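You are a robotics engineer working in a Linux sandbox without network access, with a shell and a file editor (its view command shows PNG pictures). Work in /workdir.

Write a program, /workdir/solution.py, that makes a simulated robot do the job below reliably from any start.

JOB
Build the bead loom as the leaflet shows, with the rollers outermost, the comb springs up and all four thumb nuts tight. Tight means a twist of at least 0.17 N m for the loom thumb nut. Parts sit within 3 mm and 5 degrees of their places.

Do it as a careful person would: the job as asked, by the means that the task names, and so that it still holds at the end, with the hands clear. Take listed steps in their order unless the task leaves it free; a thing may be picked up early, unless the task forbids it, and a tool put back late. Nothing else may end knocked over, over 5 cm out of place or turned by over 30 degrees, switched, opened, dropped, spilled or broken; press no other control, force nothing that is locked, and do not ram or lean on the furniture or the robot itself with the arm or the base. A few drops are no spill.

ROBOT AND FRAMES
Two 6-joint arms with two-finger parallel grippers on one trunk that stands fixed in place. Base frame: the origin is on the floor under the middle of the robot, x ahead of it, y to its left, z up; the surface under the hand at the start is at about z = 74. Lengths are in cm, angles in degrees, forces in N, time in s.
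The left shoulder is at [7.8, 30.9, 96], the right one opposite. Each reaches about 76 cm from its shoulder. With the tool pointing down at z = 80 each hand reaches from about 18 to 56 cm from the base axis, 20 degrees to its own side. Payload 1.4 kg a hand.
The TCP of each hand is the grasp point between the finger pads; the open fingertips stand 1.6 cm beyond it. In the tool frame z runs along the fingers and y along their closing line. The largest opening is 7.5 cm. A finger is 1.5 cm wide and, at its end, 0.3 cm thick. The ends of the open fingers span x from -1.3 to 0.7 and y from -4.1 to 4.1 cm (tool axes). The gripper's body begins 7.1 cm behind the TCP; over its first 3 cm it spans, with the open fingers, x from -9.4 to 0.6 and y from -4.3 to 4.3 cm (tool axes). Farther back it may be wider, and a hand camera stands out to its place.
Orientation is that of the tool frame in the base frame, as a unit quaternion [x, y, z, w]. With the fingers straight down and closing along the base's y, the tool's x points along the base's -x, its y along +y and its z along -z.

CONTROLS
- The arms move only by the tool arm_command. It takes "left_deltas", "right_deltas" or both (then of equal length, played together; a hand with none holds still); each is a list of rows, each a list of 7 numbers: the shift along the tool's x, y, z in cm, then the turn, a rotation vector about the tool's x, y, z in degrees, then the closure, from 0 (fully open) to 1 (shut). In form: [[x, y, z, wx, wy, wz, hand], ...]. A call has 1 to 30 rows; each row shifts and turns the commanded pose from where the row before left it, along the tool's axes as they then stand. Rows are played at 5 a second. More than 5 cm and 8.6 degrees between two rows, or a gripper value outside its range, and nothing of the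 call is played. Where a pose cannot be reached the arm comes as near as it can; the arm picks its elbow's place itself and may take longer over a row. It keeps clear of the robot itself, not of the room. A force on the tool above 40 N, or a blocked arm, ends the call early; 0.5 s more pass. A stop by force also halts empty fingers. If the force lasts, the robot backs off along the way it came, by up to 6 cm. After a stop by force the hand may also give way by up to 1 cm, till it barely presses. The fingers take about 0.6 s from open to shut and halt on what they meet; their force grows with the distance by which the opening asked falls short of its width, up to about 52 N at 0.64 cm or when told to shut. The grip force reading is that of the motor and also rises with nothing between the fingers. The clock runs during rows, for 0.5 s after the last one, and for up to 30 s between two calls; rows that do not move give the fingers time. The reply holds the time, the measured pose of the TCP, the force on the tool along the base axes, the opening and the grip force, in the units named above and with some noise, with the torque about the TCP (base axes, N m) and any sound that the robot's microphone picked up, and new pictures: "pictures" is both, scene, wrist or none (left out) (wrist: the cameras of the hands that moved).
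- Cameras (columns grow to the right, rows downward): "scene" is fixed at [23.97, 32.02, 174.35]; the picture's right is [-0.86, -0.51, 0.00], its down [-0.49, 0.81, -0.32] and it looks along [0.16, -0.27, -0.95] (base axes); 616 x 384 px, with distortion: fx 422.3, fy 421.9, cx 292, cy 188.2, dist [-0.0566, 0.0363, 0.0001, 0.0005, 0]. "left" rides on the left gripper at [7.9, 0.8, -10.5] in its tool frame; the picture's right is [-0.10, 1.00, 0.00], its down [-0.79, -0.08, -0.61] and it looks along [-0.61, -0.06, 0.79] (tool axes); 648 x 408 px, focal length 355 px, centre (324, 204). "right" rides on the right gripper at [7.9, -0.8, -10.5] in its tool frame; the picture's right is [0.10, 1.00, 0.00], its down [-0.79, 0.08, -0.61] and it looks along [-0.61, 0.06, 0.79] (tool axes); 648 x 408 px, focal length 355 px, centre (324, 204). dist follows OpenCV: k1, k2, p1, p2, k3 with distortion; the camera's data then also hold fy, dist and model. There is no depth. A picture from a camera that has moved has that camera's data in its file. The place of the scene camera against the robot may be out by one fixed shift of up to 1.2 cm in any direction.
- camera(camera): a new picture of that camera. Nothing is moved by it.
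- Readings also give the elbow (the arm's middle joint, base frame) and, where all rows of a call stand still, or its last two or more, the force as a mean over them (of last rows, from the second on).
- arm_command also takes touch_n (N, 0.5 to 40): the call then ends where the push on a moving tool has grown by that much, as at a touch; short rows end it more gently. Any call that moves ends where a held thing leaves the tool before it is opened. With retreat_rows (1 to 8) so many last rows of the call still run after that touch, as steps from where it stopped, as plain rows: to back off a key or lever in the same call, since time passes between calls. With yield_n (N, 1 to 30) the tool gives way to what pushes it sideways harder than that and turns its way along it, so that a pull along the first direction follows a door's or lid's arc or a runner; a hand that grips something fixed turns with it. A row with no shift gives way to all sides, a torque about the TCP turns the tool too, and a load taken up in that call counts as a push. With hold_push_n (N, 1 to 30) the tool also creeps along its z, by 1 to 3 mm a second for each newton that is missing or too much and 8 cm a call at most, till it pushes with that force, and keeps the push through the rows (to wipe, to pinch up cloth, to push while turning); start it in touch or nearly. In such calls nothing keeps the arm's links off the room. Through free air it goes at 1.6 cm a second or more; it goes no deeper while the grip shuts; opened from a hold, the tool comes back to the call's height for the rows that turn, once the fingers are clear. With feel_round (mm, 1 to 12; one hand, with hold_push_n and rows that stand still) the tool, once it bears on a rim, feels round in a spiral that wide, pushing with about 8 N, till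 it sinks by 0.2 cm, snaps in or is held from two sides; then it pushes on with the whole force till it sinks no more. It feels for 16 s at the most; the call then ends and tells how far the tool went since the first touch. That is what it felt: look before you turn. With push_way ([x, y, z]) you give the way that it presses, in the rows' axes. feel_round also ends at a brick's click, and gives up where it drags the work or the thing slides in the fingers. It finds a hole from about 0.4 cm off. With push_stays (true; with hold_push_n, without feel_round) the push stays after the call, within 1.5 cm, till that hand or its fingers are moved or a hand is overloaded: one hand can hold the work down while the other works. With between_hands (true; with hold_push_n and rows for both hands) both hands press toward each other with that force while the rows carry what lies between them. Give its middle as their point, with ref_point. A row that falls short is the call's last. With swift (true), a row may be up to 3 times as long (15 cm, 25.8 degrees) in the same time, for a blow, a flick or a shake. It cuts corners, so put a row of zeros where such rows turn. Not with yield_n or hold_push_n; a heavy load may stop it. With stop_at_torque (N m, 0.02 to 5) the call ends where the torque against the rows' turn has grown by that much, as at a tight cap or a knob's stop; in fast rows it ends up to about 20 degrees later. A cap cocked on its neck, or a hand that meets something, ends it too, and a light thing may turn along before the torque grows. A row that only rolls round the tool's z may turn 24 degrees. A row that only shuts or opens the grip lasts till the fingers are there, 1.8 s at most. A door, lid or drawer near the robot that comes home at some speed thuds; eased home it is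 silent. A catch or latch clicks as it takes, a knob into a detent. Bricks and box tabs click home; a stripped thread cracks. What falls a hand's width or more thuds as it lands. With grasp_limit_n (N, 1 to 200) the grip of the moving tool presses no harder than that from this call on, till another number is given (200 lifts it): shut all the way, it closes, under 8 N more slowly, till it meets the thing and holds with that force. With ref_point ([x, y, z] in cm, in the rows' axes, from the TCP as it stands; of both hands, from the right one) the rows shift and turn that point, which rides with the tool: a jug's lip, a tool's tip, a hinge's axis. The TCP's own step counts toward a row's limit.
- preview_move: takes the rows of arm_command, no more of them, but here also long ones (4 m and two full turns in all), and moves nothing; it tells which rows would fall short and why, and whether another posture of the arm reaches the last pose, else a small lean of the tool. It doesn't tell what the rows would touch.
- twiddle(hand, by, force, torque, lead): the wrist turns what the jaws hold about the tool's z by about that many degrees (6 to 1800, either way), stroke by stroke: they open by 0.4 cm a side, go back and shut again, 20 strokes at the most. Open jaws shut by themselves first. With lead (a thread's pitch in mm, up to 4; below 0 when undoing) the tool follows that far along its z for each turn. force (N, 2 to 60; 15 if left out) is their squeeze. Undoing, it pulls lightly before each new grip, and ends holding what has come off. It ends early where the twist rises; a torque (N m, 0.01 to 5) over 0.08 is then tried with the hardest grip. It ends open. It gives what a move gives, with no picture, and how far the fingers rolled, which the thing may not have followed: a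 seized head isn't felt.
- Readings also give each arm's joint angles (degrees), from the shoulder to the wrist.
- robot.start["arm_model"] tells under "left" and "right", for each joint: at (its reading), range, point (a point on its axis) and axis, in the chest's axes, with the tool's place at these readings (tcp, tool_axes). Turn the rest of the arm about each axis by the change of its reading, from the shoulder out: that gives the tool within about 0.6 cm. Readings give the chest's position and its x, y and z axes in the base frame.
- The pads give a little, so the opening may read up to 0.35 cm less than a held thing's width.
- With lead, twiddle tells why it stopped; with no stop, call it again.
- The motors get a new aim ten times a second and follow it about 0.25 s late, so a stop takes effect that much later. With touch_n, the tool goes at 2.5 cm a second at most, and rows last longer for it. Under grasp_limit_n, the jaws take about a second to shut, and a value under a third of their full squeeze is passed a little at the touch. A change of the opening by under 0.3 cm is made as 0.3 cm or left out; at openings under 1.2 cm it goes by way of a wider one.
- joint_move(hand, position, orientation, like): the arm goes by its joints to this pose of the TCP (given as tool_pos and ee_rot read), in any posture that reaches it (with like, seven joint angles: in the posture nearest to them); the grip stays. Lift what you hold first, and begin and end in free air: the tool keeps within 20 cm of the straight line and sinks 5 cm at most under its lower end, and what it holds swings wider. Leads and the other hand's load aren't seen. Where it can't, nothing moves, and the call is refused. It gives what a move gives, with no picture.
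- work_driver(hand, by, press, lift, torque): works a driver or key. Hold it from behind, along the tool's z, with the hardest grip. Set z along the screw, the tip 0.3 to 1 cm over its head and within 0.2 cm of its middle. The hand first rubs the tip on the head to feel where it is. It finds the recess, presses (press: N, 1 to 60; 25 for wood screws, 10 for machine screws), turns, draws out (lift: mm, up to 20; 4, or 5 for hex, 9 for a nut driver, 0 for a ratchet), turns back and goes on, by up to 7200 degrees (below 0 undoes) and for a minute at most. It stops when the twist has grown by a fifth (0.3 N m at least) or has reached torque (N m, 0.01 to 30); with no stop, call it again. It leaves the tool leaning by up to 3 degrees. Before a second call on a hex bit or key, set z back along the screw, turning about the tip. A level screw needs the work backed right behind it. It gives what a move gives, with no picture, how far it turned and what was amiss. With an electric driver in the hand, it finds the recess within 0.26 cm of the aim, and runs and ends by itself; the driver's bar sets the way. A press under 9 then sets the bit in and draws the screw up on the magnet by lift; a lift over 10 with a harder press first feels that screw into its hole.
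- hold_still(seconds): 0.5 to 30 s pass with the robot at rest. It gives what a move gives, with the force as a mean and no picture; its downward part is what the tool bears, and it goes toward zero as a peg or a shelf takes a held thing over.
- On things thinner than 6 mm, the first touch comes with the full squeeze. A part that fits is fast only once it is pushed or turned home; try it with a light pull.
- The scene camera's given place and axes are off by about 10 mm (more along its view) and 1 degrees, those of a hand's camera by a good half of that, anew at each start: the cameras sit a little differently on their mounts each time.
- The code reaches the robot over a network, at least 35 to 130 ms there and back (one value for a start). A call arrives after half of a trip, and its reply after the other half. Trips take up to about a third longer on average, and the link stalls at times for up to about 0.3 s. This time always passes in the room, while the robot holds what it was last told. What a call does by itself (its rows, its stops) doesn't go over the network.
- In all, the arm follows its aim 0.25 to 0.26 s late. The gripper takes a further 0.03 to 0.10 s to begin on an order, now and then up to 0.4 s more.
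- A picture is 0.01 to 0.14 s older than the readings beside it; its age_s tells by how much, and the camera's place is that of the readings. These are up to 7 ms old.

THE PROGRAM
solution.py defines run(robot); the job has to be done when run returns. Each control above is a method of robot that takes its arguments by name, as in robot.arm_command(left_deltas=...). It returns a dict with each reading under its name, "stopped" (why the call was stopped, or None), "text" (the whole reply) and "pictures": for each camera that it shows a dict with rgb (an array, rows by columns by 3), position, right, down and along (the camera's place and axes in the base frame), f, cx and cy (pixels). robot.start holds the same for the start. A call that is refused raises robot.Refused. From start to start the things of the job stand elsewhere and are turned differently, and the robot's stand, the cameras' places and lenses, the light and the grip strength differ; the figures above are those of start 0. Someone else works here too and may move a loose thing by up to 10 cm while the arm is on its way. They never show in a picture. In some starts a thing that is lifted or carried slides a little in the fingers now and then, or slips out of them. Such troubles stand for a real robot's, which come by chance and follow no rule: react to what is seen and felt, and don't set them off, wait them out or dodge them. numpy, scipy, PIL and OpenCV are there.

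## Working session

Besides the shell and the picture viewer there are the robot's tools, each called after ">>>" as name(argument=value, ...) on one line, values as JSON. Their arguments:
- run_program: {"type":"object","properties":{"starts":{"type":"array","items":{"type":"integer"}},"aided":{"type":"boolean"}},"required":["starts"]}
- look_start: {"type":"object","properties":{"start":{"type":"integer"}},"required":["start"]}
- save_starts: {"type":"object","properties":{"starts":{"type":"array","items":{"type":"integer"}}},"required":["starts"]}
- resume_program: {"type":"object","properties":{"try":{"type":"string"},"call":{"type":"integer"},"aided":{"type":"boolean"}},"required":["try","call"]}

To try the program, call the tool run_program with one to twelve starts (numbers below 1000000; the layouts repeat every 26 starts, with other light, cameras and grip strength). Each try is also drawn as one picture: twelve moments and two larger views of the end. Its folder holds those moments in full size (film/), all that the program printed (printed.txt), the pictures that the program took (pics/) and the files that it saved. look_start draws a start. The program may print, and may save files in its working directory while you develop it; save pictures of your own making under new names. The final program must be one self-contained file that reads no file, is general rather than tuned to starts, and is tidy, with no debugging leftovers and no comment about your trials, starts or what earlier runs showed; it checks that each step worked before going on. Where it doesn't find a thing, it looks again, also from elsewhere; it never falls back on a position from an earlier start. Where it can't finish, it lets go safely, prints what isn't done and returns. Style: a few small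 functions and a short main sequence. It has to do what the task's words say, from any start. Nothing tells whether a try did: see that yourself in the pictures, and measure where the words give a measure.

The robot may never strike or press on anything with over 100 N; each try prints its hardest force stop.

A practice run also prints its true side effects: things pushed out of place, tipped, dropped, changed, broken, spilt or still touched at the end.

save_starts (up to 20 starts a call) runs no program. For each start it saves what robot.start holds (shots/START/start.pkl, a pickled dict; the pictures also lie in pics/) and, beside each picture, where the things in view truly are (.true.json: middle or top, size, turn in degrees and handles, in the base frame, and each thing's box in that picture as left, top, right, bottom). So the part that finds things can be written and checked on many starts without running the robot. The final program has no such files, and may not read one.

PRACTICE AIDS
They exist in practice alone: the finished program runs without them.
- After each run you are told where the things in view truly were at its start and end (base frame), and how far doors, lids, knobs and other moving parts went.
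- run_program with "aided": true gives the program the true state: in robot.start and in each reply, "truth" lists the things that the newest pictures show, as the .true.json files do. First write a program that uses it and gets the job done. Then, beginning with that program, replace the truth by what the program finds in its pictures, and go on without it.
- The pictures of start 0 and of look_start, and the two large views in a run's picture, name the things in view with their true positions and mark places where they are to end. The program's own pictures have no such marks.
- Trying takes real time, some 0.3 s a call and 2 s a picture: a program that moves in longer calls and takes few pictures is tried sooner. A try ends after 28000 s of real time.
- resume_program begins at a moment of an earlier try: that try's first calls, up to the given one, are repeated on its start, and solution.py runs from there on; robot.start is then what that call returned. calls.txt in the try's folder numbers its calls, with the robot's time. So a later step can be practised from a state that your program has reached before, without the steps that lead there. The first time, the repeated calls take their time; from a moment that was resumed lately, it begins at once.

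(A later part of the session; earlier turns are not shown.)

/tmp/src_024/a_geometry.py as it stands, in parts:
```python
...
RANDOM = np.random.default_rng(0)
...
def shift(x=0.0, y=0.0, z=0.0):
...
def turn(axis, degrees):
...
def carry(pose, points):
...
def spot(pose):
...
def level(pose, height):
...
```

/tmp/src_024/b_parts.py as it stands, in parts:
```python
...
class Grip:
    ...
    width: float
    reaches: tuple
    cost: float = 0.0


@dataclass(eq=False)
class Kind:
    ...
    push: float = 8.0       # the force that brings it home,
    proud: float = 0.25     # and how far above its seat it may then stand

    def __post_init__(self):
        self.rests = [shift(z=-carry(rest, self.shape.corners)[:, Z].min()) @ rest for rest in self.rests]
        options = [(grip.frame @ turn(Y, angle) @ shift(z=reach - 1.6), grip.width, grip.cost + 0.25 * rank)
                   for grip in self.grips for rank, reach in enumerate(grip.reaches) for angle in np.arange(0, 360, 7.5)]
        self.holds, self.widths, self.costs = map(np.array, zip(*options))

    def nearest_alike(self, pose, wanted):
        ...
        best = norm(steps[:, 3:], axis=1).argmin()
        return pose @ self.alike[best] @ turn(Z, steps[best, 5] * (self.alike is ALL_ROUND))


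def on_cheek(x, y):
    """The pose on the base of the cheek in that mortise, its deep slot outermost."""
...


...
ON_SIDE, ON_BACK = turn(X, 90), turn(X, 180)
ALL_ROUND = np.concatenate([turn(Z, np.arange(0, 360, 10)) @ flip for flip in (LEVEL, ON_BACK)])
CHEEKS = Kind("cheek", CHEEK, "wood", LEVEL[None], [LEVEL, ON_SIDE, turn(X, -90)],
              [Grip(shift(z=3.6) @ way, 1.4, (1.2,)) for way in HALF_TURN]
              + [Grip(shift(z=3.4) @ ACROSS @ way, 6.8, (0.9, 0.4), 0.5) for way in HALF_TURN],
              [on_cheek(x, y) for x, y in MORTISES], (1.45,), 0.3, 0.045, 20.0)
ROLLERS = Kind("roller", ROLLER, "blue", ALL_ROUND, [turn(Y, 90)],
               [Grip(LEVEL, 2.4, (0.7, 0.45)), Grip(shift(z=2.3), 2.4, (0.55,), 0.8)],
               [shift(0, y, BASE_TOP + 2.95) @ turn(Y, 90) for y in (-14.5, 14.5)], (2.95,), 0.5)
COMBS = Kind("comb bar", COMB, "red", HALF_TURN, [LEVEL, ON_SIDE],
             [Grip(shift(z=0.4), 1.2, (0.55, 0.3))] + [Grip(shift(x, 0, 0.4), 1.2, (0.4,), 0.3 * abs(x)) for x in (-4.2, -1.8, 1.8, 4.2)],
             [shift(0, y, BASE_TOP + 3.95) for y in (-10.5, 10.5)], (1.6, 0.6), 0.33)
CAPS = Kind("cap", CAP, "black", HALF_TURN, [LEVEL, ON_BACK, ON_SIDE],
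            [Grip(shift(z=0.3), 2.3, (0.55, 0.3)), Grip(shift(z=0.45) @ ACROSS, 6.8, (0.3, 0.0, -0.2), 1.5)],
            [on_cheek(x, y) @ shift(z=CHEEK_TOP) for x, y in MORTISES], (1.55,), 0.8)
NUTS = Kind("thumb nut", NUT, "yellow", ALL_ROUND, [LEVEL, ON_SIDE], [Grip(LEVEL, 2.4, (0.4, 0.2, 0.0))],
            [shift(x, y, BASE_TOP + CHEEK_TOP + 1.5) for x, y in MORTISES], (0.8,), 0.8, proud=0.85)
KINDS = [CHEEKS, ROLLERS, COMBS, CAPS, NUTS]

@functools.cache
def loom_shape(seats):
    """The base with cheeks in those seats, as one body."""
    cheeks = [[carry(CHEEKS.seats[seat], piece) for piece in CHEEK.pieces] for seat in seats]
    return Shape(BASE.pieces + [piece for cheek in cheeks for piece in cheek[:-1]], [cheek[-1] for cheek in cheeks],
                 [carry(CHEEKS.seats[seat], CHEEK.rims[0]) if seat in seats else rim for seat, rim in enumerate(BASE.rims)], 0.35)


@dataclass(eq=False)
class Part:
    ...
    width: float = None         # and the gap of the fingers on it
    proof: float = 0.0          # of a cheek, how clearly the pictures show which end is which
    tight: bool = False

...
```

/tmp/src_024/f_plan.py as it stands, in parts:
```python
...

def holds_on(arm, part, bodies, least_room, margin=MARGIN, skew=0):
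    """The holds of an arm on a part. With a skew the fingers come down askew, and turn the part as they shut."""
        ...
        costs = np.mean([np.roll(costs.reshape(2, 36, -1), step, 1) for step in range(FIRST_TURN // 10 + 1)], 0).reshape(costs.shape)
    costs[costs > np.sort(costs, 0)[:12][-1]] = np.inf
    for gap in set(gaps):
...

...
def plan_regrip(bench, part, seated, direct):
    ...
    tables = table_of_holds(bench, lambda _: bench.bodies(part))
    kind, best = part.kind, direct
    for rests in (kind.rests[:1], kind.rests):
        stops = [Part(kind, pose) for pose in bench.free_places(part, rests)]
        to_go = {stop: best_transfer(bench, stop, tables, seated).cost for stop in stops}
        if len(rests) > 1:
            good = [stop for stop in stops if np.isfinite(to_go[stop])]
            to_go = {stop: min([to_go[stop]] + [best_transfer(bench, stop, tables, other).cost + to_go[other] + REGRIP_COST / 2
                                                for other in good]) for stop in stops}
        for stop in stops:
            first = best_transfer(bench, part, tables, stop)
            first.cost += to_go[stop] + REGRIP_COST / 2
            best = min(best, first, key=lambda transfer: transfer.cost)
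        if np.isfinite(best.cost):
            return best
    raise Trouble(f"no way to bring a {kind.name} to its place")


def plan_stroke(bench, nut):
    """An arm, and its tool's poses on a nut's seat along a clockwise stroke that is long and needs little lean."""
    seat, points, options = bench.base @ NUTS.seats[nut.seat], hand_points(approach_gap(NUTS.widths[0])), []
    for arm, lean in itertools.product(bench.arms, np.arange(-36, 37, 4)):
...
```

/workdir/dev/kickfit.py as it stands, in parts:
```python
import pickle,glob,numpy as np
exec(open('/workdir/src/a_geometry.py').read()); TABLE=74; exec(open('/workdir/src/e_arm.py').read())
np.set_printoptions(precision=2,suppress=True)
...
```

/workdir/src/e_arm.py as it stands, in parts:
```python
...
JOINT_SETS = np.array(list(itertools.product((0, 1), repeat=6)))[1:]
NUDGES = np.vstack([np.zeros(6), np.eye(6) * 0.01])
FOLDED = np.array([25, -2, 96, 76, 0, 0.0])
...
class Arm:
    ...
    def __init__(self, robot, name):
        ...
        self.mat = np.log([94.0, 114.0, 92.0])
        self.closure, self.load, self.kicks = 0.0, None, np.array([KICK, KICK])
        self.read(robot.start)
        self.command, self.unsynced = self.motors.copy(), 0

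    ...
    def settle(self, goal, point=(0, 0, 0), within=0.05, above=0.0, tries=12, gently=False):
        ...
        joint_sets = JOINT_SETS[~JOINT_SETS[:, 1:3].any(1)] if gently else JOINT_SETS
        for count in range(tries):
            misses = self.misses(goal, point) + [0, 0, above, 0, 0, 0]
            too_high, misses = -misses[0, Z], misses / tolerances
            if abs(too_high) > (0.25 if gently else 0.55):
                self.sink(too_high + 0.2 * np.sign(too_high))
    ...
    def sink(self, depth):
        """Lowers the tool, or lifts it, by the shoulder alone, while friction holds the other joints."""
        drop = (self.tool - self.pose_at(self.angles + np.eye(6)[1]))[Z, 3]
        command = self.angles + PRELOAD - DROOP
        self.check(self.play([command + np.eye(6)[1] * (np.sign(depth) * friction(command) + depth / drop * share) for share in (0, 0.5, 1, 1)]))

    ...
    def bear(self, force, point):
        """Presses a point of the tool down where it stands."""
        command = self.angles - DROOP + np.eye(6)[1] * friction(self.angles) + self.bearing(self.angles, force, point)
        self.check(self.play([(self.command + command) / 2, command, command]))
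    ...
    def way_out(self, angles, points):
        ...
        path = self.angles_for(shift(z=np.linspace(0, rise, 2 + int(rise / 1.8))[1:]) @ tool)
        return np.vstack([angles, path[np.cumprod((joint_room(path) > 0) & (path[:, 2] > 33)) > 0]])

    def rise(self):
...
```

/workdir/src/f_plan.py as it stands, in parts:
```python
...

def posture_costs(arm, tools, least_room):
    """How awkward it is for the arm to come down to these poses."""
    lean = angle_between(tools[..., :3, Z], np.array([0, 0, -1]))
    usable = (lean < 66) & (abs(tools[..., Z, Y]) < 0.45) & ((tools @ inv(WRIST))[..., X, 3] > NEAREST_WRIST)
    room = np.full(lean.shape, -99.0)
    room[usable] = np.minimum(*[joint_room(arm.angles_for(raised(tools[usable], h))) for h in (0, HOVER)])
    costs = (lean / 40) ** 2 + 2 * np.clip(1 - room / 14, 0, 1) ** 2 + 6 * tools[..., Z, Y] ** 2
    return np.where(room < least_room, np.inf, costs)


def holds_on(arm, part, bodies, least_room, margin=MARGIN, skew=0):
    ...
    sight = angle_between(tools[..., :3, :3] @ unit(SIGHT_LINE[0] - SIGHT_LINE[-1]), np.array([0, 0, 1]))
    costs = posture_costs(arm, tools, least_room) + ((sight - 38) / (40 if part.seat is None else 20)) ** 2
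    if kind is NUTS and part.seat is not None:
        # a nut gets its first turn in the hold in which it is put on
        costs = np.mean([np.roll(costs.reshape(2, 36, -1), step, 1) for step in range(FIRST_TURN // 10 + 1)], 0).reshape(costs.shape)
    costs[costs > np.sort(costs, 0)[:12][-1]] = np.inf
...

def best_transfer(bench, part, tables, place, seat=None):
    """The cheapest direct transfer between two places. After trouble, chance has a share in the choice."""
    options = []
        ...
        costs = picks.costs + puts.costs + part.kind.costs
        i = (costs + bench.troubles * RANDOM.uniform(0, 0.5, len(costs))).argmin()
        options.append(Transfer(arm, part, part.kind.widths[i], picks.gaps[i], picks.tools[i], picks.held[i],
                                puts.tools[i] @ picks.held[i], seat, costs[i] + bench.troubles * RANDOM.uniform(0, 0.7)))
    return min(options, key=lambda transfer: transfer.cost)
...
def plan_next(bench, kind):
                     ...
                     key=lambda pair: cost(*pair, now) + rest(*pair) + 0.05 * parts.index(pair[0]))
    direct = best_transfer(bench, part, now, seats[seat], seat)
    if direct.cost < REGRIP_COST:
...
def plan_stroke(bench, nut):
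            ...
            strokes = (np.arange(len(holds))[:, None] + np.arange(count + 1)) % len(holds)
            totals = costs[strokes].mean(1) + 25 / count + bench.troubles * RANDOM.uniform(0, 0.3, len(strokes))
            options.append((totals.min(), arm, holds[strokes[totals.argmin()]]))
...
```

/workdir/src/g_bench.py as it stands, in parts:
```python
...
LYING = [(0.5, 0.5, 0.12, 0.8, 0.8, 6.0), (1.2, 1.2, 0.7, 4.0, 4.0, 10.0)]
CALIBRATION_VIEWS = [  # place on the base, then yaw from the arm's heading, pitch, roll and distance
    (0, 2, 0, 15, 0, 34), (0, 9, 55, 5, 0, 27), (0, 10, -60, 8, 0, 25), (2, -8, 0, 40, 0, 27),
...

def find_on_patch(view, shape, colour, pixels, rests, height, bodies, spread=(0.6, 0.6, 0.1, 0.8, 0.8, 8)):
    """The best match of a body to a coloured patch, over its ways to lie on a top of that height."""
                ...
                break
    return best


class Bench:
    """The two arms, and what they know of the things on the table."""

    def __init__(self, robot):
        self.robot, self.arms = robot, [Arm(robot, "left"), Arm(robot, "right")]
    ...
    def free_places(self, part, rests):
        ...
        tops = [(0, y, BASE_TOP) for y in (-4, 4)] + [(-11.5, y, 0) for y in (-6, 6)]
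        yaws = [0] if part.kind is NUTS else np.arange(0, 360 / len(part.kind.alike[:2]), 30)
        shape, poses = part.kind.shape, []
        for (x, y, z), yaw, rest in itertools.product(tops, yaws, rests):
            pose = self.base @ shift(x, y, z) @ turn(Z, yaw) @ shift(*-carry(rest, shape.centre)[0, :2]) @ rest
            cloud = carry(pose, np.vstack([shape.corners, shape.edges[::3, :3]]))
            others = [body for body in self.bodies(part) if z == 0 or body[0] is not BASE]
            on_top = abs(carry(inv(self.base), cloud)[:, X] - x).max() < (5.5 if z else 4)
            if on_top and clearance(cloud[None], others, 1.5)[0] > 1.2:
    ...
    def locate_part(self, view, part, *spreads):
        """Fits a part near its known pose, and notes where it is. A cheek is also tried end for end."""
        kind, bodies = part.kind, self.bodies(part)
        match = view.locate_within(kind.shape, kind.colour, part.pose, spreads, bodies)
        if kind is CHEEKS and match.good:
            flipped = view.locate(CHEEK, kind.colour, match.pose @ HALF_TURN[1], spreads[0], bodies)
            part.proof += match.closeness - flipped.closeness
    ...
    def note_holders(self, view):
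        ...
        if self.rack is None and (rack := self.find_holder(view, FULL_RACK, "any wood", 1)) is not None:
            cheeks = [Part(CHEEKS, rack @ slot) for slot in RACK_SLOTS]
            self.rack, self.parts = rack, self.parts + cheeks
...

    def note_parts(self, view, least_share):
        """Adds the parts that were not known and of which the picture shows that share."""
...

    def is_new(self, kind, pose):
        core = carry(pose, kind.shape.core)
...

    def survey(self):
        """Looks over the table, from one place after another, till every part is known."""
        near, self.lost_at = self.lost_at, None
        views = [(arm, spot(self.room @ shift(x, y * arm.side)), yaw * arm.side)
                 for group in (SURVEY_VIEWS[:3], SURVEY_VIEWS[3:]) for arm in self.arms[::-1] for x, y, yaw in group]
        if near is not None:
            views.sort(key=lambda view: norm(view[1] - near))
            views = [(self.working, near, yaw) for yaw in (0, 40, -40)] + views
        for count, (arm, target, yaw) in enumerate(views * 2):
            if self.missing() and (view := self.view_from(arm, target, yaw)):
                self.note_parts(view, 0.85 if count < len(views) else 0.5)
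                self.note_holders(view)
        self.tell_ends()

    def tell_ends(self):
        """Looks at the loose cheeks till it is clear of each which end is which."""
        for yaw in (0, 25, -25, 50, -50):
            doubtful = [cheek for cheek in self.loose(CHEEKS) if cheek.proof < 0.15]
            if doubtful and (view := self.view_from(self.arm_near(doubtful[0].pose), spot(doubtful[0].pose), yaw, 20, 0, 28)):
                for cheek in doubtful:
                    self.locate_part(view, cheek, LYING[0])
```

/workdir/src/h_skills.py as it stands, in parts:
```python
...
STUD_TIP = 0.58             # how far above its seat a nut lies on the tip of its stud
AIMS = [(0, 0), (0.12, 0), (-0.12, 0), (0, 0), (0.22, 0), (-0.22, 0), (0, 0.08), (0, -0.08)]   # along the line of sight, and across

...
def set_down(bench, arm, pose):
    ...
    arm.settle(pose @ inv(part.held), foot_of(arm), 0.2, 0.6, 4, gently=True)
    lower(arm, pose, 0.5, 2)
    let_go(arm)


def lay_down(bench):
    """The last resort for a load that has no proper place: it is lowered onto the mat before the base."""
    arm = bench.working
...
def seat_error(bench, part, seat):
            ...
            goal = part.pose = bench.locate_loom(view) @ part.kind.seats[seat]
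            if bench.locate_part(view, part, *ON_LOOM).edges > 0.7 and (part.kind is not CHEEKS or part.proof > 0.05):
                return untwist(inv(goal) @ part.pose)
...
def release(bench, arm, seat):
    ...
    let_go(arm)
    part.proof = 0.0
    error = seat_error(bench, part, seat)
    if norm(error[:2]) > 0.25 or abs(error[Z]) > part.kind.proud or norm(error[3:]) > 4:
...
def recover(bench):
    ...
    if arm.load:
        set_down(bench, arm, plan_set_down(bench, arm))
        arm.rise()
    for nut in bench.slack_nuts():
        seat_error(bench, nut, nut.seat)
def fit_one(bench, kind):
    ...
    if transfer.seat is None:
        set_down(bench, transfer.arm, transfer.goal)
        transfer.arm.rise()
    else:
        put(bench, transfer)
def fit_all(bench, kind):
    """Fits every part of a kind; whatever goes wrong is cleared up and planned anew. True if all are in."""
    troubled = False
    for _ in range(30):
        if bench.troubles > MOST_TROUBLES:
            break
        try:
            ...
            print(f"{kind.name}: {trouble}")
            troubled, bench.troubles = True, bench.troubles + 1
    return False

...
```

```bash
cd /workdir; cp -r src /tmp/src_025; cat dev/sub.py; cat > /tmp/e1.py <<'E'
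exec(open('dev/sub.py').read())
sub('src/b_parts.py',
('''    reaches: tuple
    cost: float = 0.0
''','''    reaches: tuple
    cost: float = 0.0
    sweep: float = 360      # through how wide an angle the hand may be turned about the closing line
'''),
('''    proud: float = 0.25     # and how far above its seat it may then stand
''','''    proud: float = 0.25     # and how far above its seat it may then stand
    stored: float = 0.0     # how high above the table it lies in its rack or tray
    flip: np.ndarray = None     # a turn after which it looks nearly the same
'''),
('''                   for grip in self.grips for rank, reach in enumerate(grip.reaches) for angle in np.arange(0, 360, 7.5)]''',
'''                   for grip in self.grips for rank, reach in enumerate(grip.reaches) for angle in np.arange(0, grip.sweep, 7.5)]'''),
('''turn(Z, steps[best, 5] * (self.alike is ALL_ROUND))''','''turn(Z, steps[best, 5] * (len(self.alike) >= len(ROUND)))'''),
('''ALL_ROUND = np.concatenate([turn(Z, np.arange(0, 360, 10)) @ flip for flip in (LEVEL, ON_BACK)])
''','''ROUND = turn(Z, np.arange(0, 360, 10))
ROCKING = shift(z=1.25) @ turn(X, 20)       # let go like this, a comb bar rocks upright
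'''),
('''(1.45,), 0.3, 0.045, 20.0)''','''(1.45,), 0.3, 0.045, 20.0, stored=0.55, flip=HALF_TURN[1])'''),
('''"blue", ALL_ROUND, [''','''"blue", np.concatenate([ROUND, ROUND @ ON_BACK]), ['''),
('''(2.95,), 0.5)''','''(2.95,), 0.5, stored=0.75)'''),
('''             [Grip(shift(z=0.4), 1.2, (0.55, 0.3))] + [Grip(shift(x, 0, 0.4), 1.2, (0.4,), 0.3 * abs(x)) for x in (-4.2, -1.8, 1.8, 4.2)],
''','''             [Grip(shift(z=0.4), 1.2, (0.55, 0.3))]
             + [Grip(shift(x, 0, 0.4), 1.2, (0.4,), 0.3 * abs(x)) for x in (-4.2, -1.8, 1.8, 4.2)]
             + [Grip(shift(-4.7, 0, 0.5) @ turn(X, way), 1.0, (0.35, 0.1), 3.0, 40) for way in (-90, 90)],
'''),
('''(1.6, 0.6), 0.33)''','''(1.6, 0.6), 0.33, stored=0.75)'''),
('''(1.55,), 0.8)''','''(1.55,), 0.8, flip=shift(z=0.2) @ ON_BACK)'''),
('''"yellow", ALL_ROUND, [LEVEL, ON_SIDE], [''','''"yellow", ROUND, [LEVEL, ON_BACK, ON_SIDE], ['''),
('''proud=0.85)''','''proud=0.85, flip=ON_BACK)'''),
('''    proof: float = 0.0          # of a cheek, how clearly the pictures show which end is which''',
 '''    proof: float = np.inf       # how clearly the pictures show which way round it is'''))
sub('src/e_arm.py',
('''        self.closure, self.load, self.kicks = 0.0, None, np.array([KICK, KICK])
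''','''        self.closure, self.load, self.kicks = 0.0, None, np.array([KICK, KICK])
        self.setbacks = []      # the poses in which it has had trouble
'''),
('''        for count in range(tries):
            misses = self.misses(goal, point) + [0, 0, above, 0, 0, 0]
            too_high, misses = -misses[0, Z], misses / tolerances
''','''        held_up = 0
        for count in range(tries):
            misses = self.misses(goal, point) + [0, 0, above, 0, 0, 0]
            too_high, misses = -misses[0, Z], misses / tolerances
            if (held_up := (held_up + 1) * (too_high > 0.55)) > 4:
                raise Trouble("something is in the way")
'''),
('''        return np.vstack([angles, path[np.cumprod((joint_room(path) > 0) & (path[:, 2] > 33)) > 0]])
''','''        path = [angles, *path[np.cumprod((joint_room(path) > 0) & (path[:, 2] > 33)) > 0]]
        while carry(self.pose_at(path[-1]), points)[:, Z].min() < SAFE_HEIGHT - 0.1 and path[-1][1] > LOWEST[1]:
            path.append(path[-1] - 1.5 * SHOULDER)
        return np.array(path)
'''),
('''NUDGES = np.vstack''','''SHOULDER = np.eye(6)[1]
NUDGES = np.vstack'''),
('self.angles + np.eye(6)[1]))','self.angles + SHOULDER))'),
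('command + np.eye(6)[1] * (np','command + SHOULDER * (np'),
('DROOP + np.eye(6)[1] * fr','DROOP + SHOULDER * fr'))
sub('src/f_plan.py',
('''    usable = (lean < 66) & (abs(tools[..., Z, Y]) < 0.45) & ((tools @ inv(WRIST))[..., X, 3] > NEAREST_WRIST)
    room = np.full(lean.shape, -99.0)
    room[usable] = np.minimum(*[joint_room(arm.angles_for(raised(tools[usable], h))) for h in (0, HOVER)])
    costs = (lean / 40) ** 2 + 2 * np.clip(1 - room / 14, 0, 1) ** 2 + 6 * tools[..., Z, Y] ** 2
    return np.where(room < least_room, np.inf, costs)
''','''    usable = (lean < 75) & ((tools @ inv(WRIST))[..., X, 3] > NEAREST_WRIST)
    costs, tools, lean = np.full(lean.shape, np.inf), tools[usable], lean[usable]
    angles, roll = arm.angles_for(tools), abs(tools[:, Z, Y])
    room = np.minimum(joint_room(angles), joint_room(arm.angles_for(raised(tools, HOVER))))
    terms = [lean / 40, 1.4 - room / 10, 2.5 * roll,
             (-arm.side * angles[:, 0] - 57) / 4,               # the forearm comes near the chest
             (STRETCHED + 3 - angles[:, 2]) / 12 * exact]
    total = (np.maximum(terms, 0) ** 2).sum(0) + 20 * ((lean > 66) | (roll > 0.45))
    for pose in arm.setbacks:
        same_turn = (tools * pose)[:, :3, :3].sum((1, 2)) > 2.75
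        total += (norm(spot(tools) - spot(pose), axis=1) < 6) * (0.5 + same_turn)
    costs[usable] = np.where(room < least_room, np.inf, total)
    return costs
'''),
('''def posture_costs(arm, tools, least_room):
    """How awkward it is for the arm to come down to these poses."""''','''def posture_costs(arm, tools, least_room, exact=False):
    """How awkward it is for the arm to come down to these poses, and if need be to aim exactly there."""'''),
('''posture_costs(arm, tools, least_room) + ((sight''','''posture_costs(arm, tools, least_room, part.seat is not None) + ((sight'''),
('''np.roll(costs.reshape(2, 36, -1), step, 1) for step in range(FIRST_TURN // 10 + 1)], 0).reshape(costs.shape)''','''np.roll(costs, step, 0) for step in range(FIRST_TURN // 10 + 1)], 0)'''),
('''def best_transfer(bench, part, tables, place, seat=None):
    """The cheapest direct transfer between two places. After trouble, chance has a share in the choice."""''',
'''def best_transfer(bench, part, tables, place):
    """The cheapest direct transfer between two places."""'''),
('''        i = (costs + bench.troubles * RANDOM.uniform(0, 0.5, len(costs))).argmin()
''','''        i = costs.argmin()
'''),
('''seat, costs[i] + bench.troubles * RANDOM.uniform(0, 0.7)))''','''place.seat, costs[i]))'''),
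('''best_transfer(bench, part, now, seats[seat], seat)''','''best_transfer(bench, part, now, seats[seat])'''),
('''            return best
    raise Trouble(f"no way to bring a {kind.name} to its place")''','''            return best
    for pose in bench.free_places(part, [ROCKING] * (kind is COMBS)):
        best = min(best, best_transfer(bench, part, tables, Part(kind, pose)), key=lambda transfer: transfer.cost)
    if np.isfinite(best.cost):
        return best
    bench.forget(part)
    raise Trouble(f"no way to bring a {kind.name} to its place")'''),
(''' + 25 / count + bench.troubles * RANDOM.uniform(0, 0.3, len(strokes))''',''' + 25 / count'''))
sub('src/g_bench.py',
('''CALIBRATION_VIEWS = [''','''FLAT, LEANING = (0.6, 0.6, 0.1, 0.8, 0.8, 8), (0.6, 0.6, 0.5, 18, 18, 10)
CALIBRATION_VIEWS = ['''),
('''spread=(0.6, 0.6, 0.1, 0.8, 0.8, 8)):''','''spread=FLAT):'''),
('''        yaws = [0] if part.kind is NUTS else np.arange(0, 360 / len(part.kind.alike[:2]), 30)
        shape, poses = part.kind.shape, []
        for (x, y, z), yaw, rest in itertools.product(tops, yaws, rests):
            pose = self.base @ shift(x, y, z) @ turn(Z, yaw) @ shift(*-carry(rest, shape.centre)[0, :2]) @ rest
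''','''        shape, poses = part.kind.shape, []
        for (x, y, z), yaw, rest in itertools.product(tops, range(0, 360, 30), rests):
            pose = self.base @ shift(x, y, z) @ turn(Z, yaw) @ shift(*-carry(rest, shape.centre)[0, :2]) @ rest
            if any(np.allclose(part.kind.nearest_alike(pose, other), other) for other in poses if norm(spot(pose - other)) < 0.01):
                continue
'''),
('''        """Fits a part near its known pose, and notes where it is. A cheek is also tried end for end."""''',
 '''        """Fits a part near its known pose, and notes where it is. If there is doubt, it is also tried the other way round."""'''),
('''        if kind is CHEEKS and match.good:
            flipped = view.locate(CHEEK, kind.colour, match.pose @ HALF_TURN[1], spreads[0], bodies)''',
'''        if match.good and np.isfinite(part.proof):
            flipped = view.locate(kind.shape, kind.colour, match.pose @ kind.flip, spreads[0], bodies)'''),
('''Part(CHEEKS, rack @ slot) for''','''Part(CHEEKS, rack @ slot, proof=0.0) for'''))
s=open('src/g_bench.py').read()
a=s.index('    def note_parts('); b=s.index('    def is_new(')
s=s[:a]+'''    def tops_at(self, view, pixel):
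        """The heights of the things on which a part seen at that pixel may lie."""
        caps = [part.body for part in self.parts if part.kind is CAPS and part.seat is not None]
        for shape, pose in [body for body in self.bodies() if body[0] in (BASE, RACK, TRAY)] + caps:
            top = carry(pose, shape.pieces[0])[:, Z].max()
            if shape.distances(carry(inv(pose), view.on_plane(pixel, top + 0.7)))[0, 0] < 1.2:
                yield top

    def find_part(self, view, kind, pixels, least_share, astray):
        """A part on a coloured patch, if the picture shows that share of it. One that has gone astray may lean."""
        middle, best = pixels.mean(0)[None], Match(LEVEL)
        if not self.on_table(view.on_plane(middle, TABLE + 1)):
            return None
        for spread in [FLAT] + [LEANING] * astray:
            if best.edges < 0.75:
                margin = 0.08 * best.good
                for top in sorted({TABLE, TABLE + kind.stored, *self.tops_at(view, middle)}):
                    match = find_on_patch(view, kind.shape, kind.colour, pixels, kind.rests, top, self.bodies(), spread)
                    if match.good and match.score > best.score + margin and self.is_new(kind, match.pose):
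                        best = match
        if best.edges < 0.8 * least_share or view.shows(carry(best.pose, kind.shape.core), []).mean() < least_share:
            return None
        return Part(kind, best.pose, proof=0.0 if kind is CHEEKS or astray and kind.flip is not None else np.inf)

    def note_parts(self, view, least_share, astray):
        """Adds the parts that were not known, and returns them."""
        count = len(self.parts)
        for kind in self.missing():
            if kind is CHEEKS and self.rack is None:
                continue
            known = [part.body for part in self.parts if part.kind is kind] + [(BASE, self.base)] * (kind is CHEEKS)
            found = patches(view.masks[kind.colour] & ~view.cover(known, 5), 120)[:8]
            while found and kind in self.missing():
                pixels = found.pop(0)
                if part := self.find_part(view, kind, pixels, least_share, astray):
                    self.parts.append(part)
                    rest = pixels[~view.cover([part.body], 5)[pixels[:, 1], pixels[:, 0]]]
                    found += [rest] * (len(rest) > 150)
        return self.parts[count:]

'''+s[b:]
a=s.index('    def survey(')
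s=s[:a]+'''    def survey(self):
        """Looks over the table, from one place after another, till every part is known."""
        near, self.lost_at = self.lost_at, None
        views = [(arm, spot(self.room @ shift(x, y * arm.side)), yaw * arm.side)
                 for group in (SURVEY_VIEWS[:3], SURVEY_VIEWS[3:]) for arm in self.arms[::-1] for x, y, yaw in group]
        if astray := near is not None:
            views.sort(key=lambda view: norm(view[1] - near))
            views = [(self.working, near, yaw) for yaw in (0, 40, -40)] + views
        for count, (arm, target, yaw) in enumerate(views * 2):
            if self.missing() and (view := self.view_from(arm, target, yaw)):
                found = self.note_parts(view, 0.85 if count < len(views) else 0.5, astray)
                self.note_holders(view)
                for part in found * astray:
                    self.confirm(part)
        self.tell_ends()

    def confirm(self, part):
        """Finds a stray part anew from close by. If it does not show again, it was a mistake."""
        self.parts.remove(part)
        for yaw in RANDOM.permutation([-60, -30, 0, 30, 60])[:3]:
            view = self.view_from(self.arm_near(part.pose), spot(part.pose), yaw, 10, 0, 25)
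            if view and self.note_parts(view, 0.6, True):
                return

    def tell_ends(self):
        """Looks at the loose parts till it is clear of each which way round it is."""
        for yaw in (0, 25, -25, 50, -50):
            doubtful = [part for part in self.parts if part.seat is None and part.proof < 0.15]
            if doubtful and (view := self.view_from(self.arm_near(doubtful[0].pose), spot(doubtful[0].pose), yaw, 20, 0, 28)):
                for part in doubtful:
                    self.locate_part(view, part, LYING[0])
'''
open('src/g_bench.py','w').write(s)
sub('src/h_skills.py',
('''AIMS = [(0, 0), (0.12, 0), (-0.12, 0), (0, 0), (0.22, 0), (-0.22, 0), (0, 0.08), (0, -0.08)]   # along the line of sight, and across''',
'''AIMS = [  # along the line of sight, and across
    (0, 0), (0.12, 0), (-0.12, 0), (0, 0), (0.24, 0), (-0.24, 0), (0, 0.08), (0, -0.08), (0.36, 0), (-0.36, 0)]'''),
('''and (part.kind is not CHEEKS or part.proof > 0.05):''','''and part.proof > 0.05:'''),
('''    part.proof = 0.0
''','''    part.proof = 0.0 if part.kind is CHEEKS else np.inf
'''),
('''    lower(arm, pose, 0.5, 2)
    let_go(arm)
''','''    lower(arm, pose, 0.5, 2)
    let_go(arm)
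    arm.rise()
    if 0.1 < abs(pose[Z, Z]) < 0.99:    # it has rocked into another pose
        bench.forget(part)
'''),
('''        set_down(bench, arm, plan_set_down(bench, arm))
        arm.rise()
''','''        set_down(bench, arm, plan_set_down(bench, arm))
'''),
('''        set_down(bench, transfer.arm, transfer.goal)
        transfer.arm.rise()
''','''        set_down(bench, transfer.arm, transfer.goal)
'''),
('''    troubled = False
    for _ in range(30):''','''    troubled = False
    for arm in bench.arms:
        arm.setbacks.clear()
    for _ in range(40):'''),
('''            troubled, bench.troubles = True, bench.troubles + 1
''','''            bench.working.setbacks.append(bench.working.tool)
            troubled, bench.troubles = True, bench.troubles + 1
'''))
E
python3 /tmp/e1.py; grep -n ALL_ROUND src/*.py dev/hooks.py dev/dry.py; cat dev/dry.py dev/dryall.sh
```

```text
def sub(p,*pairs):
    p='/workdir/'+p; s=open(p).read()
    for a,b in pairs:
        assert s.count(a)==1,(p,a,s.count(a))
        s=s.replace(a,b)
    open(p,'w').write(s)
def between(p,a,b):
    s=open('/workdir/'+p).read(); i=s.index(a); return s[i:s.index(b,i)] if b else s[i:]
# ideal arm + ideal vision: dry.py starts...
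exec(open('/workdir/dev/lib.py').read()); exec(open('/workdir/dev/lay.py').read())
N=[0]; V='-v' in sys.argv
def play(s,commands,closures=None,**o):
    N[0]+=1; c=np.array(commands)[-1]; assert np.isfinite(np.array(commands)).all(),'nan command'
    s.command=c.copy(); s.motors=s.aim if getattr(s,'aim',None) is not None else s.motors; s.aim=None
    if closures is not None: s.closure=float(np.ravel(closures)[-1]); s.gap=max(OPEN*(1-s.closure),WIDTH[0] if s.closure==1 else 0)
Arm.play=play; Arm.angles=property(lambda s:s.motors); Arm.resync=lambda s:None
_follow=Arm.follow
def follow(s,path,**o):
    if len(path): s.aim=np.array(path)[-1].copy()
    return _follow(s,path,**o)
Arm.follow=follow
def pulse(s,ch): N[0]+=1; s.motors=s.motors+ch; s.command=s.motors.copy()
Arm.pulse=pulse
WIDTH=[0]
def lower(arm,goal,entry,push,floor=-1): arm.motors=arm.angles_for(shift(z=max(floor,0))@goal@inv(arm.load.held)); arm.command=arm.motors.copy(); N[0]+=8
class FV:
    def locate(s,shape,colour,guess,*a,**k): return Match(guess,100,1,1,0.5)
    def locate_within(s,shape,colour,guess,*a,**k): return Match(guess,100,1,1,0.9)
Arm.look=lambda s:FV()
_take=take
import builtins
def print(*a,**k):
    if len(a)==1:
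        OUT.append('[%s]'%a[0])
        if b.troubles>1: raise KeyError
    else: builtins.print(*a,**k)
_fa=fit_all
def fit_all(*a):
    try: return _fa(*a)
    except KeyError: return False
def take(b,t):
    sk=norm(untwist(inv(t.pick@t.held)@t.part.pose)[3:]); OUT.append('skew%.0f'%sk if sk>1 else 'tight' if t.gap-t.width<1 and t.width<6 else ''); OUT.append('E' if t.width>6 else '')
    WIDTH[0]=t.width; OUT.append('%s%s%s(%.1f)'%(t.part.kind.name[:3].upper() if t.seat is None else '',t.arm.name[0],'' if t.seat is None else t.seat,t.cost)); return _take(b,t)
def start_thread(b,a): return True
def tighten(b,n):
    arm,h=plan_stroke(b,n); n.tight=True; OUT.append('<%s %d/%d>'%(arm.name[0],angle_between(h[0][:3,2],np.array([0,0,-1])).round(),(len(h)-1)*7.5))
for st in map(int,[a for a in sys.argv[1:] if a!='-v']):
    r=Rob(); r.start=pickle.load(open('/workdir/shots/%d/start.pkl'%st,'rb')); b=Bench(r); b.base,b.parts=layout(st); b.base=b.room=b.base@HALF_TURN[int(b.base[X,X]<0)]; t0=time.time(); OUT=[]
    b.survey=lambda:None; b.working=b.arms[0]; N[0]=0
    cs=[p for p in b.parts if p.kind is CHEEKS]; d=spot(cs[0].pose)-spot(cs[1].pose); b.rack=shift(*np.mean([spot(p.pose) for p in cs],0)[:2],TABLE)@turn(Z,np.degrees(np.arctan2(d[1],d[0]))+90); b.tray=b.base@shift(-5,-31.75)
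    for k in KINDS:
        OUT.append('|')
        for i in range(len(b.loose(k))):
            pass
        if len(b.loose(k))<len(k.seats): OUT.append('(%d known)'%len(b.loose(k)))
        seats=k.seats; k.seats=seats[:len(b.loose(k))]
        ok=fit_all(b,k); k.seats=seats
        if not ok: OUT.append('FAILED'); break
    print(st,' '.join(o for o in OUT if o),'%.0fs'%(time.time()-t0),N[0],flush=True)
cd /workdir; (python3 dev/dry.py 0 1 2 3 4 5 6 7 8 9 10 11 12 > /tmp/a.txt 2>&1 &  python3 dev/dry.py 13 14 15 16 17 18 19 20 21 22 23 24 25 > /tmp/b.txt 2>&1; wait); cat /tmp/a.txt /tmp/b.txt | sed 's/(3 known)//; s/(0\.[0-9])//g' | cut -c1-260
```

```bash
cd /workdir; nproc; python3 - <<'E'
exec(open('dev/sub.py').read())
sub('dev/dry.py',('WIDTH=[0]\n','''WIDTH=[0]
_travel=Arm.travel
def travel(s,goal,bodies):
    _travel(s,goal,bodies); assert norm(spot(s.tool)-spot(goal))<.3,('travel',spot(s.tool),spot(goal))
Arm.travel=travel
'''))
E
cat > dev/odd.py <<'E'
# chains for parts in odd rests
exec(open('/workdir/dev/lib.py').read()); exec(open('/workdir/dev/lay.py').read())
rng=np.random.default_rng(int(sys.argv[1]))
for kind,rest in [(COMBS,1)]*4+[(NUTS,1),(NUTS,2)]*2+[(CAPS,1),(CAPS,2),(CHEEKS,1)]:
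    st=rng.integers(26); r=Rob(); r.start=pickle.load(open('/workdir/shots/%d/start.pkl'%st,'rb')); b=Bench(r); b.base,_=layout(st); b.base=b.room=b.base@HALF_TURN[int(b.base[X,X]<0)]
    b.tray=b.base@shift(-5,-31.75); b.rack=b.base@shift(0,29)@turn(Z,90)
    free=rng.integers(len(kind.seats))
    b.parts=[Part(k,b.base@s,i) for k in KINDS[:KINDS.index(kind)+1] for i,s in enumerate(k.seats) if k is not kind or i!=free]
    while 1:
        p=shift(rng.uniform(26,62),rng.uniform(-45,45),TABLE)@turn(Z,rng.uniform(0,360))@kind.rests[rest]
        if b.on_table(spot(p)[None]) and clearance(carry(p,kind.shape.corners)[None],b.bodies(),2.)[0]>1: break
    part=Part(kind,p); b.parts.append(part); out=[]; t0=time.time()
    for i in range(5):
        try: t=plan_next(b,kind)
        except Trouble as e: out.append(str(e)); break
        put=t.goal@inv(t.held); ln=lambda T:angle_between(T[:3,Z],np.array([0,0,-1]))
        out.append('%s w%.1f lean %.0f/%.0f up%s c%.0f'%(t.arm.name[0],t.width,ln(t.pick),ln(put),t.goal[Z,:3].round(1),t.cost))
        if t.seat is not None: break
        part.pose=t.goal
        if .1<abs(t.goal[Z,Z])<.99: out.append('q%s'%t.arm.angles_for(put).round()); part.pose=level(t.goal,t.goal[Z,3]-.65)
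    print(st,kind.name,rest,spot(p)[:2].round(),'%.0fs'%(time.time()-t0),*out,sep=' | ',flush=True)
E
(python3 dev/odd.py 1 > /tmp/o1.txt 2>&1 & python3 dev/odd.py 2 > /tmp/o2.txt 2>&1; wait); cat /tmp/o1.txt /tmp/o2.txt | sed -E 's/ +/ /g; s/\. / /g; s/-0 /0 /g'
```

```text
2
12 | comb bar | 1 | [ 60 -32.] | 6s | no way to bring a comb bar to its place
6 | comb bar | 1 | [ 53 -20.] | 6s | no way to bring a comb bar to its place
3 | comb bar | 1 | [ 45 -35.] | 4s | r w1.0 lean 23/72 up[0 0.3 0.9] c41 | q[ 26 78 50 45 72 -14.] | l w1.2 lean 0/0 up[0 0 1.] c0
11 | comb bar | 1 | [58 -3.] | 6s | no way to bring a comb bar to its place
23 | thumb nut | 1 | [ 47 -43.] | 75s | r w2.4 lean 45/45 up[0.8 0.6 0 ] c19 | r w2.4 lean 12/12 up[0.5 0.9 0 ] c12 | r w2.4 lean 45/45 up[0 0 1.] c8
11 | thumb nut | 2 | [35 24.] | 41s | l w2.4 lean 15/15 up[0 1 0.] c12 | r w2.4 lean 45/45 up[0 0 1.] c9 | l w2.4 lean 0/0 up[0 0 1.] c0
22 | thumb nut | 1 | [32 -9.] | 72s | r w2.4 lean 45/45 up[0 1 0.] c20 | r w2.4 lean 12/12 up[-0.3 0.9 0 ] c12 | r w2.4 lean 45/45 up[0 0 1.] c7 | l w2.4 lean 0/0 up[0 0 1.] c0
16 | thumb nut | 2 | [ 41 -35.] | 18s | r w2.4 lean 22/22 up[ 0 1 -0.] c12 | l w2.4 lean 52/38 up[0 0 1.] c8 | l w2.4 lean 0/0 up[0 0 1.] c0
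19 | cap | 1 | [57 12.] | 3s | no way to bring a cap to its place
6 | cap | 2 | [35 24.] | 5s | l w6.8 lean 8/8 up[0 1 0.] c15 | l w6.8 lean 38/53 up[0 0 1.] c9 | l w2.3 lean 0/0 up[0 0 1.] c0
20 | cheek | 1 | [ 52 -12.] | 3s | no way to bring a cheek to its place
21 | comb bar | 1 | [ 46 -31.] | 5s | no way to bring a comb bar to its place
17 | comb bar | 1 | [ 51 -10.] | 5s | no way to bring a comb bar to its place
8 | comb bar | 1 | [ 51 -35.] | 4s | no way to bring a comb bar to its place
24 | comb bar | 1 | [58 16.] | 6s | l w1.0 lean 23/72 up[0 0.3 0.9] c40 | q[-55 57 125 -74 18 -92.] | r w1.2 lean 8/8 up[0 0 1.] c0
15 | thumb nut | 1 | [57 -6.] | 41s | r w2.4 lean 37/52 up[ 0.6 0.8 0 ] c21 | l w2.4 lean 25/75 up[0 0 1.] c42
11 | thumb nut | 2 | [56 -0.] | 44s | l w2.4 lean 30/22 up[-0.3 0.9 0 ] c13 | r w2.4 lean 45/45 up[ 0 0 1.] c7 | r w2.4 lean 0/0 up[0 0 1.] c0
16 | thumb nut | 1 | [ 45 -26.] | 71s | r w2.4 lean 38/52 up[ 0.6 -0.8 0 ] c21 | l w2.4 lean 0/0 up[ 0.6 -0.8 0 ] c12 | l w2.4 lean 38/52 up[0 0 1.] c9
13 | thumb nut | 2 | [ 56 -10.] | 4s | r w2.4 lean 38/53 up[0 0 1.] c10
20 | cap | 1 | [54 -8.] | 8s | no way to bring a cap to its place
25 | cap | 2 | [33 9.] | 9s | l w6.8 lean 8/8 up[0 1 0.] c16 | l w6.8 lean 38/52 up[0 0 1.] c12
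2 | cheek | 1 | [ 56 -36.] | 4s | no way to bring a cheek to its place
```

```bash
cd /workdir; cat > /tmp/e2.py <<'E'
exec(open('dev/sub.py').read())
sub('src/b_parts.py',
('''    sweep: float = 360      # through how wide an angle the hand may be turned about the closing line
''',''),('np.arange(0, grip.sweep, 7.5)','np.arange(0, 360, 7.5)'),
('''[Grip(shift(-4.7, 0, 0.5) @ turn(X, way), 1.0, (0.35, 0.1), 3.0, 40) for way in (-90, 90)],''',
 '''[Grip(shift(x, 0, 0.5) @ turn(X, way), 1.0, (0.35, 0.05), 3 * x - 12) for x in (4.5, 4.9) for way in (-90, 90)],'''),
('6.8, (0.9, 0.4), 0.5)','6.8, (0.9, 0.4, 0.0), 0.5)'),
('''def on_cheek(x, y):''','''def rocks(pose):
    """Whether a part that is let go in this pose will tip into another."""
    return 0.1 < abs(pose[Z, Z]) < 0.99


def on_cheek(x, y):'''))
sub('src/f_plan.py',
('''def holds_on(''','''@functools.cache
def fouls(kind):
    """For each hold on a kind, whether the fingers would shut on something else of it than the faces meant."""
    clouds = [carry(hold, hand_points(width + 0.1) + [[[x, 0, 0]] for x in (-0.25, 0.25)]) for hold, width in zip(kind.holds, kind.widths)]
    return np.array([kind.shape.distances(cloud).min() < 0 for cloud in clouds])


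def holds_on('''),
('''    costs[costs > np.sort(costs, 0)[:12][-1]] = np.inf''','''    costs[(costs > np.sort(costs, 0)[:12][-1]) | fouls(kind)] = np.inf'''),
(between('src/f_plan.py','    kind, best = part.kind, direct','def plan_stroke'),'''    kind, best = part.kind, direct
    all_rests = kind.rests + [ROCKING] * (kind is COMBS and bool(part.pose[Z, Z] < 0.5))
    for rests, enough in ((kind.rests[:1], 15), (all_rests, np.inf)):
        stops = [Part(kind, pose) for pose in bench.free_places(part, rests)]
        costs = np.array([[tables(arm, place).costs for arm in bench.arms] for place in [seated, *stops]])
        steps = (costs[:, None] + costs + kind.costs).min((2, 3)) + REGRIP_COST / 2
        to_go = np.array([0] + [0 if rocks(stop.pose) else np.inf for stop in stops])
        for _ in range(3):
            to_go = np.minimum(to_go, (steps + to_go).min(1))
        for stop, rest in zip(stops, to_go[1:]):
            first = best_transfer(bench, part, tables, stop)
            first.cost += rest
            best = min(best, first, key=lambda transfer: transfer.cost)
        if best.cost < enough:
            return best
    bench.forget(part)
    raise Trouble(f"no way to bring a {kind.name} to its place")


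'''))
sub('src/h_skills.py',('''    if 0.1 < abs(pose[Z, Z]) < 0.99:    # it has rocked into another pose
''','''    if rocks(pose):
'''))
E
python3 /tmp/e2.py; python3 - <<'E'
exec(open('/workdir/dev/lib.py').read())
for k in KINDS:
    f=fouls(k).reshape(-1,48); print(k.name)
    for r in f: 
        if r.any(): print('  ',''.join('x' if v else '.' for v in r))
E
(python3 dev/odd.py 1 > /tmp/o1.txt 2>&1 & python3 dev/odd.py 2 > /tmp/o2.txt 2>&1; wait); cat /tmp/o1.txt /tmp/o2.txt | sed -E 's/ +/ /g; s/\. / /g; s/-0 /0 /g'
```

```text
cheek
roller
comb bar
   xxxxxxxxxxxxxxxxxxxxxxxxxxxxxxx...........xxxxxx
   xxxxxxxxxxxxxxxxxxxxxxxxxxxx................xxxx
   xxxxxxxxxxxxxxxxxxxxxxxxxxxxxxx...........xxxxxx
   xxxxxxxxxxxxxxxxxxxxxxxxxxxx................xxxx
   xxxxxxxxxxxxxxxxxxxxx.........................xx
   xxxxxxxxxxxxxxxxxxxxx...........................
   xxxxxxxxxxxxxxxxxxxxx.........................xx
   xxxxxxxxxxxxxxxxxxxxx...........................
cap
thumb nut
12 | comb bar | 1 | [ 60 -32.] | 7s | r w1.0 lean 8/70 up[0 0.3 0.9] c34 | q[ 60 54 115 -51 -48 64.] | l w1.2 lean 0/0 up[ 0 0 1.] c0
6 | comb bar | 1 | [ 53 -20.] | 7s | r w1.0 lean 15/71 up[0 0.3 0.9] c35 | q[ 46 53 130 -75 -2 -85.] | r w1.2 lean 0/0 up[ 0 0 1.] c2
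3 | comb bar | 1 | [ 45 -35.] | 6s | r w1.0 lean 22/72 up[0 0.3 0.9] c40 | q[ 26 79 48 46 72 -14.] | l w1.2 lean 0/0 up[0 0 1.] c0
11 | comb bar | 1 | [58 -3.] | 7s | r w1.0 lean 38/74 up[0 0.3 0.9] c41 | q[ 61 62 85 4 -72 16.] | l w1.2 lean 8/8 up[0 0 1.] c0
23 | thumb nut | 1 | [ 47 -43.] | 80s | r w2.4 lean 45/45 up[0.8 0.6 0 ] c19 | r w2.4 lean 12/12 up[0.5 0.9 0 ] c12 | r w2.4 lean 45/45 up[0 0 1.] c8
11 | thumb nut | 2 | [35 24.] | 44s | l w2.4 lean 15/15 up[0 1 0.] c12 | r w2.4 lean 45/45 up[0 0 1.] c9 | l w2.4 lean 0/0 up[0 0 1.] c0
22 | thumb nut | 1 | [32 -9.] | 82s | r w2.4 lean 45/45 up[0 1 0.] c19 | r w2.4 lean 12/12 up[-0.3 0.9 0 ] c12 | r w2.4 lean 45/45 up[0 0 1.] c7 | l w2.4 lean 0/0 up[0 0 1.] c0
16 | thumb nut | 2 | [ 41 -35.] | 40s | r w2.4 lean 22/22 up[ 0 1 -0.] c12 | l w2.4 lean 52/38 up[0 0 1.] c8 | l w2.4 lean 0/0 up[0 0 1.] c0
19 | cap | 1 | [57 12.] | 4s | no way to bring a cap to its place
6 | cap | 2 | [35 24.] | 5s | l w6.8 lean 8/8 up[0 1 0.] c15 | l w6.8 lean 38/53 up[0 0 1.] c9 | l w2.3 lean 0/0 up[0 0 1.] c0
20 | cheek | 1 | [ 52 -12.] | 5s | r w6.8 lean 15/15 up[0 1 0.] c12 | l w6.8 lean 38/52 up[ 0 0 1.] c8 | r w1.4 lean 0/0 up[0 0 1.] c0
21 | comb bar | 1 | [ 46 -31.] | 13s | r w1.0 lean 23/23 up[0 1 0.] c41 | l w1.0 lean 8/70 up[0 0.3 0.9] c35 | q[-17 47 133 -51 -59 51.] | r w1.2 lean 8/8 up[0 0 1.] c0
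17 | comb bar | 1 | [ 51 -10.] | 7s | r w1.0 lean 22/72 up[0 0.3 0.9] c39 | q[ 65 65 90 -42 -39 67.] | l w1.2 lean 0/0 up[ 0 0 1.] c0
8 | comb bar | 1 | [ 51 -35.] | 15s | r w1.0 lean 38/38 up[0 1 0.] c54 | r w1.0 lean 0/0 up[0 1 0.] c40 | l w1.0 lean 8/70 up[0 0.3 0.9] c35 | q[-25 48 139 -65 -52 60.] | r w1.2 lean 0/0 up[0 0 1.] c0
24 | comb bar | 1 | [58 16.] | 6s | l w1.0 lean 8/70 up[0 0.3 0.9] c35 | q[-23 55 110 -42 -54 58.] | r w1.2 lean 8/8 up[0 0 1.] c0
15 | thumb nut | 1 | [57 -6.] | 80s | r w2.4 lean 37/52 up[ 0.6 0.8 0 ] c21 | r w2.4 lean 12/12 up[0.3 0.9 0 ] c12 | l w2.4 lean 52/38 up[0 0 1.] c9 | l w2.4 lean 8/8 up[0 0 1.] c0
11 | thumb nut | 2 | [56 -0.] | 45s | l w2.4 lean 30/22 up[-0.3 0.9 0 ] c13 | r w2.4 lean 45/45 up[ 0 0 1.] c7 | r w2.4 lean 0/0 up[0 0 1.] c0
16 | thumb nut | 1 | [ 45 -26.] | 69s | r w2.4 lean 38/52 up[ 0.6 -0.8 0 ] c21 | l w2.4 lean 0/0 up[ 0.6 -0.8 0 ] c12 | l w2.4 lean 38/52 up[0 0 1.] c9
13 | thumb nut | 2 | [ 56 -10.] | 5s | r w2.4 lean 38/53 up[0 0 1.] c10
20 | cap | 1 | [54 -8.] | 8s | no way to bring a cap to its place
25 | cap | 2 | [33 9.] | 10s | l w6.8 lean 8/8 up[0 1 0.] c16 | l w6.8 lean 38/52 up[0 0 1.] c12
2 | cheek | 1 | [ 56 -36.] | 11s | r w6.8 lean 8/8 up[0 1 0.] c11 | l w6.8 lean 38/52 up[0 0 1.] c7 | r w1.4 lean 0/0 up[0 0 1.] c0
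```

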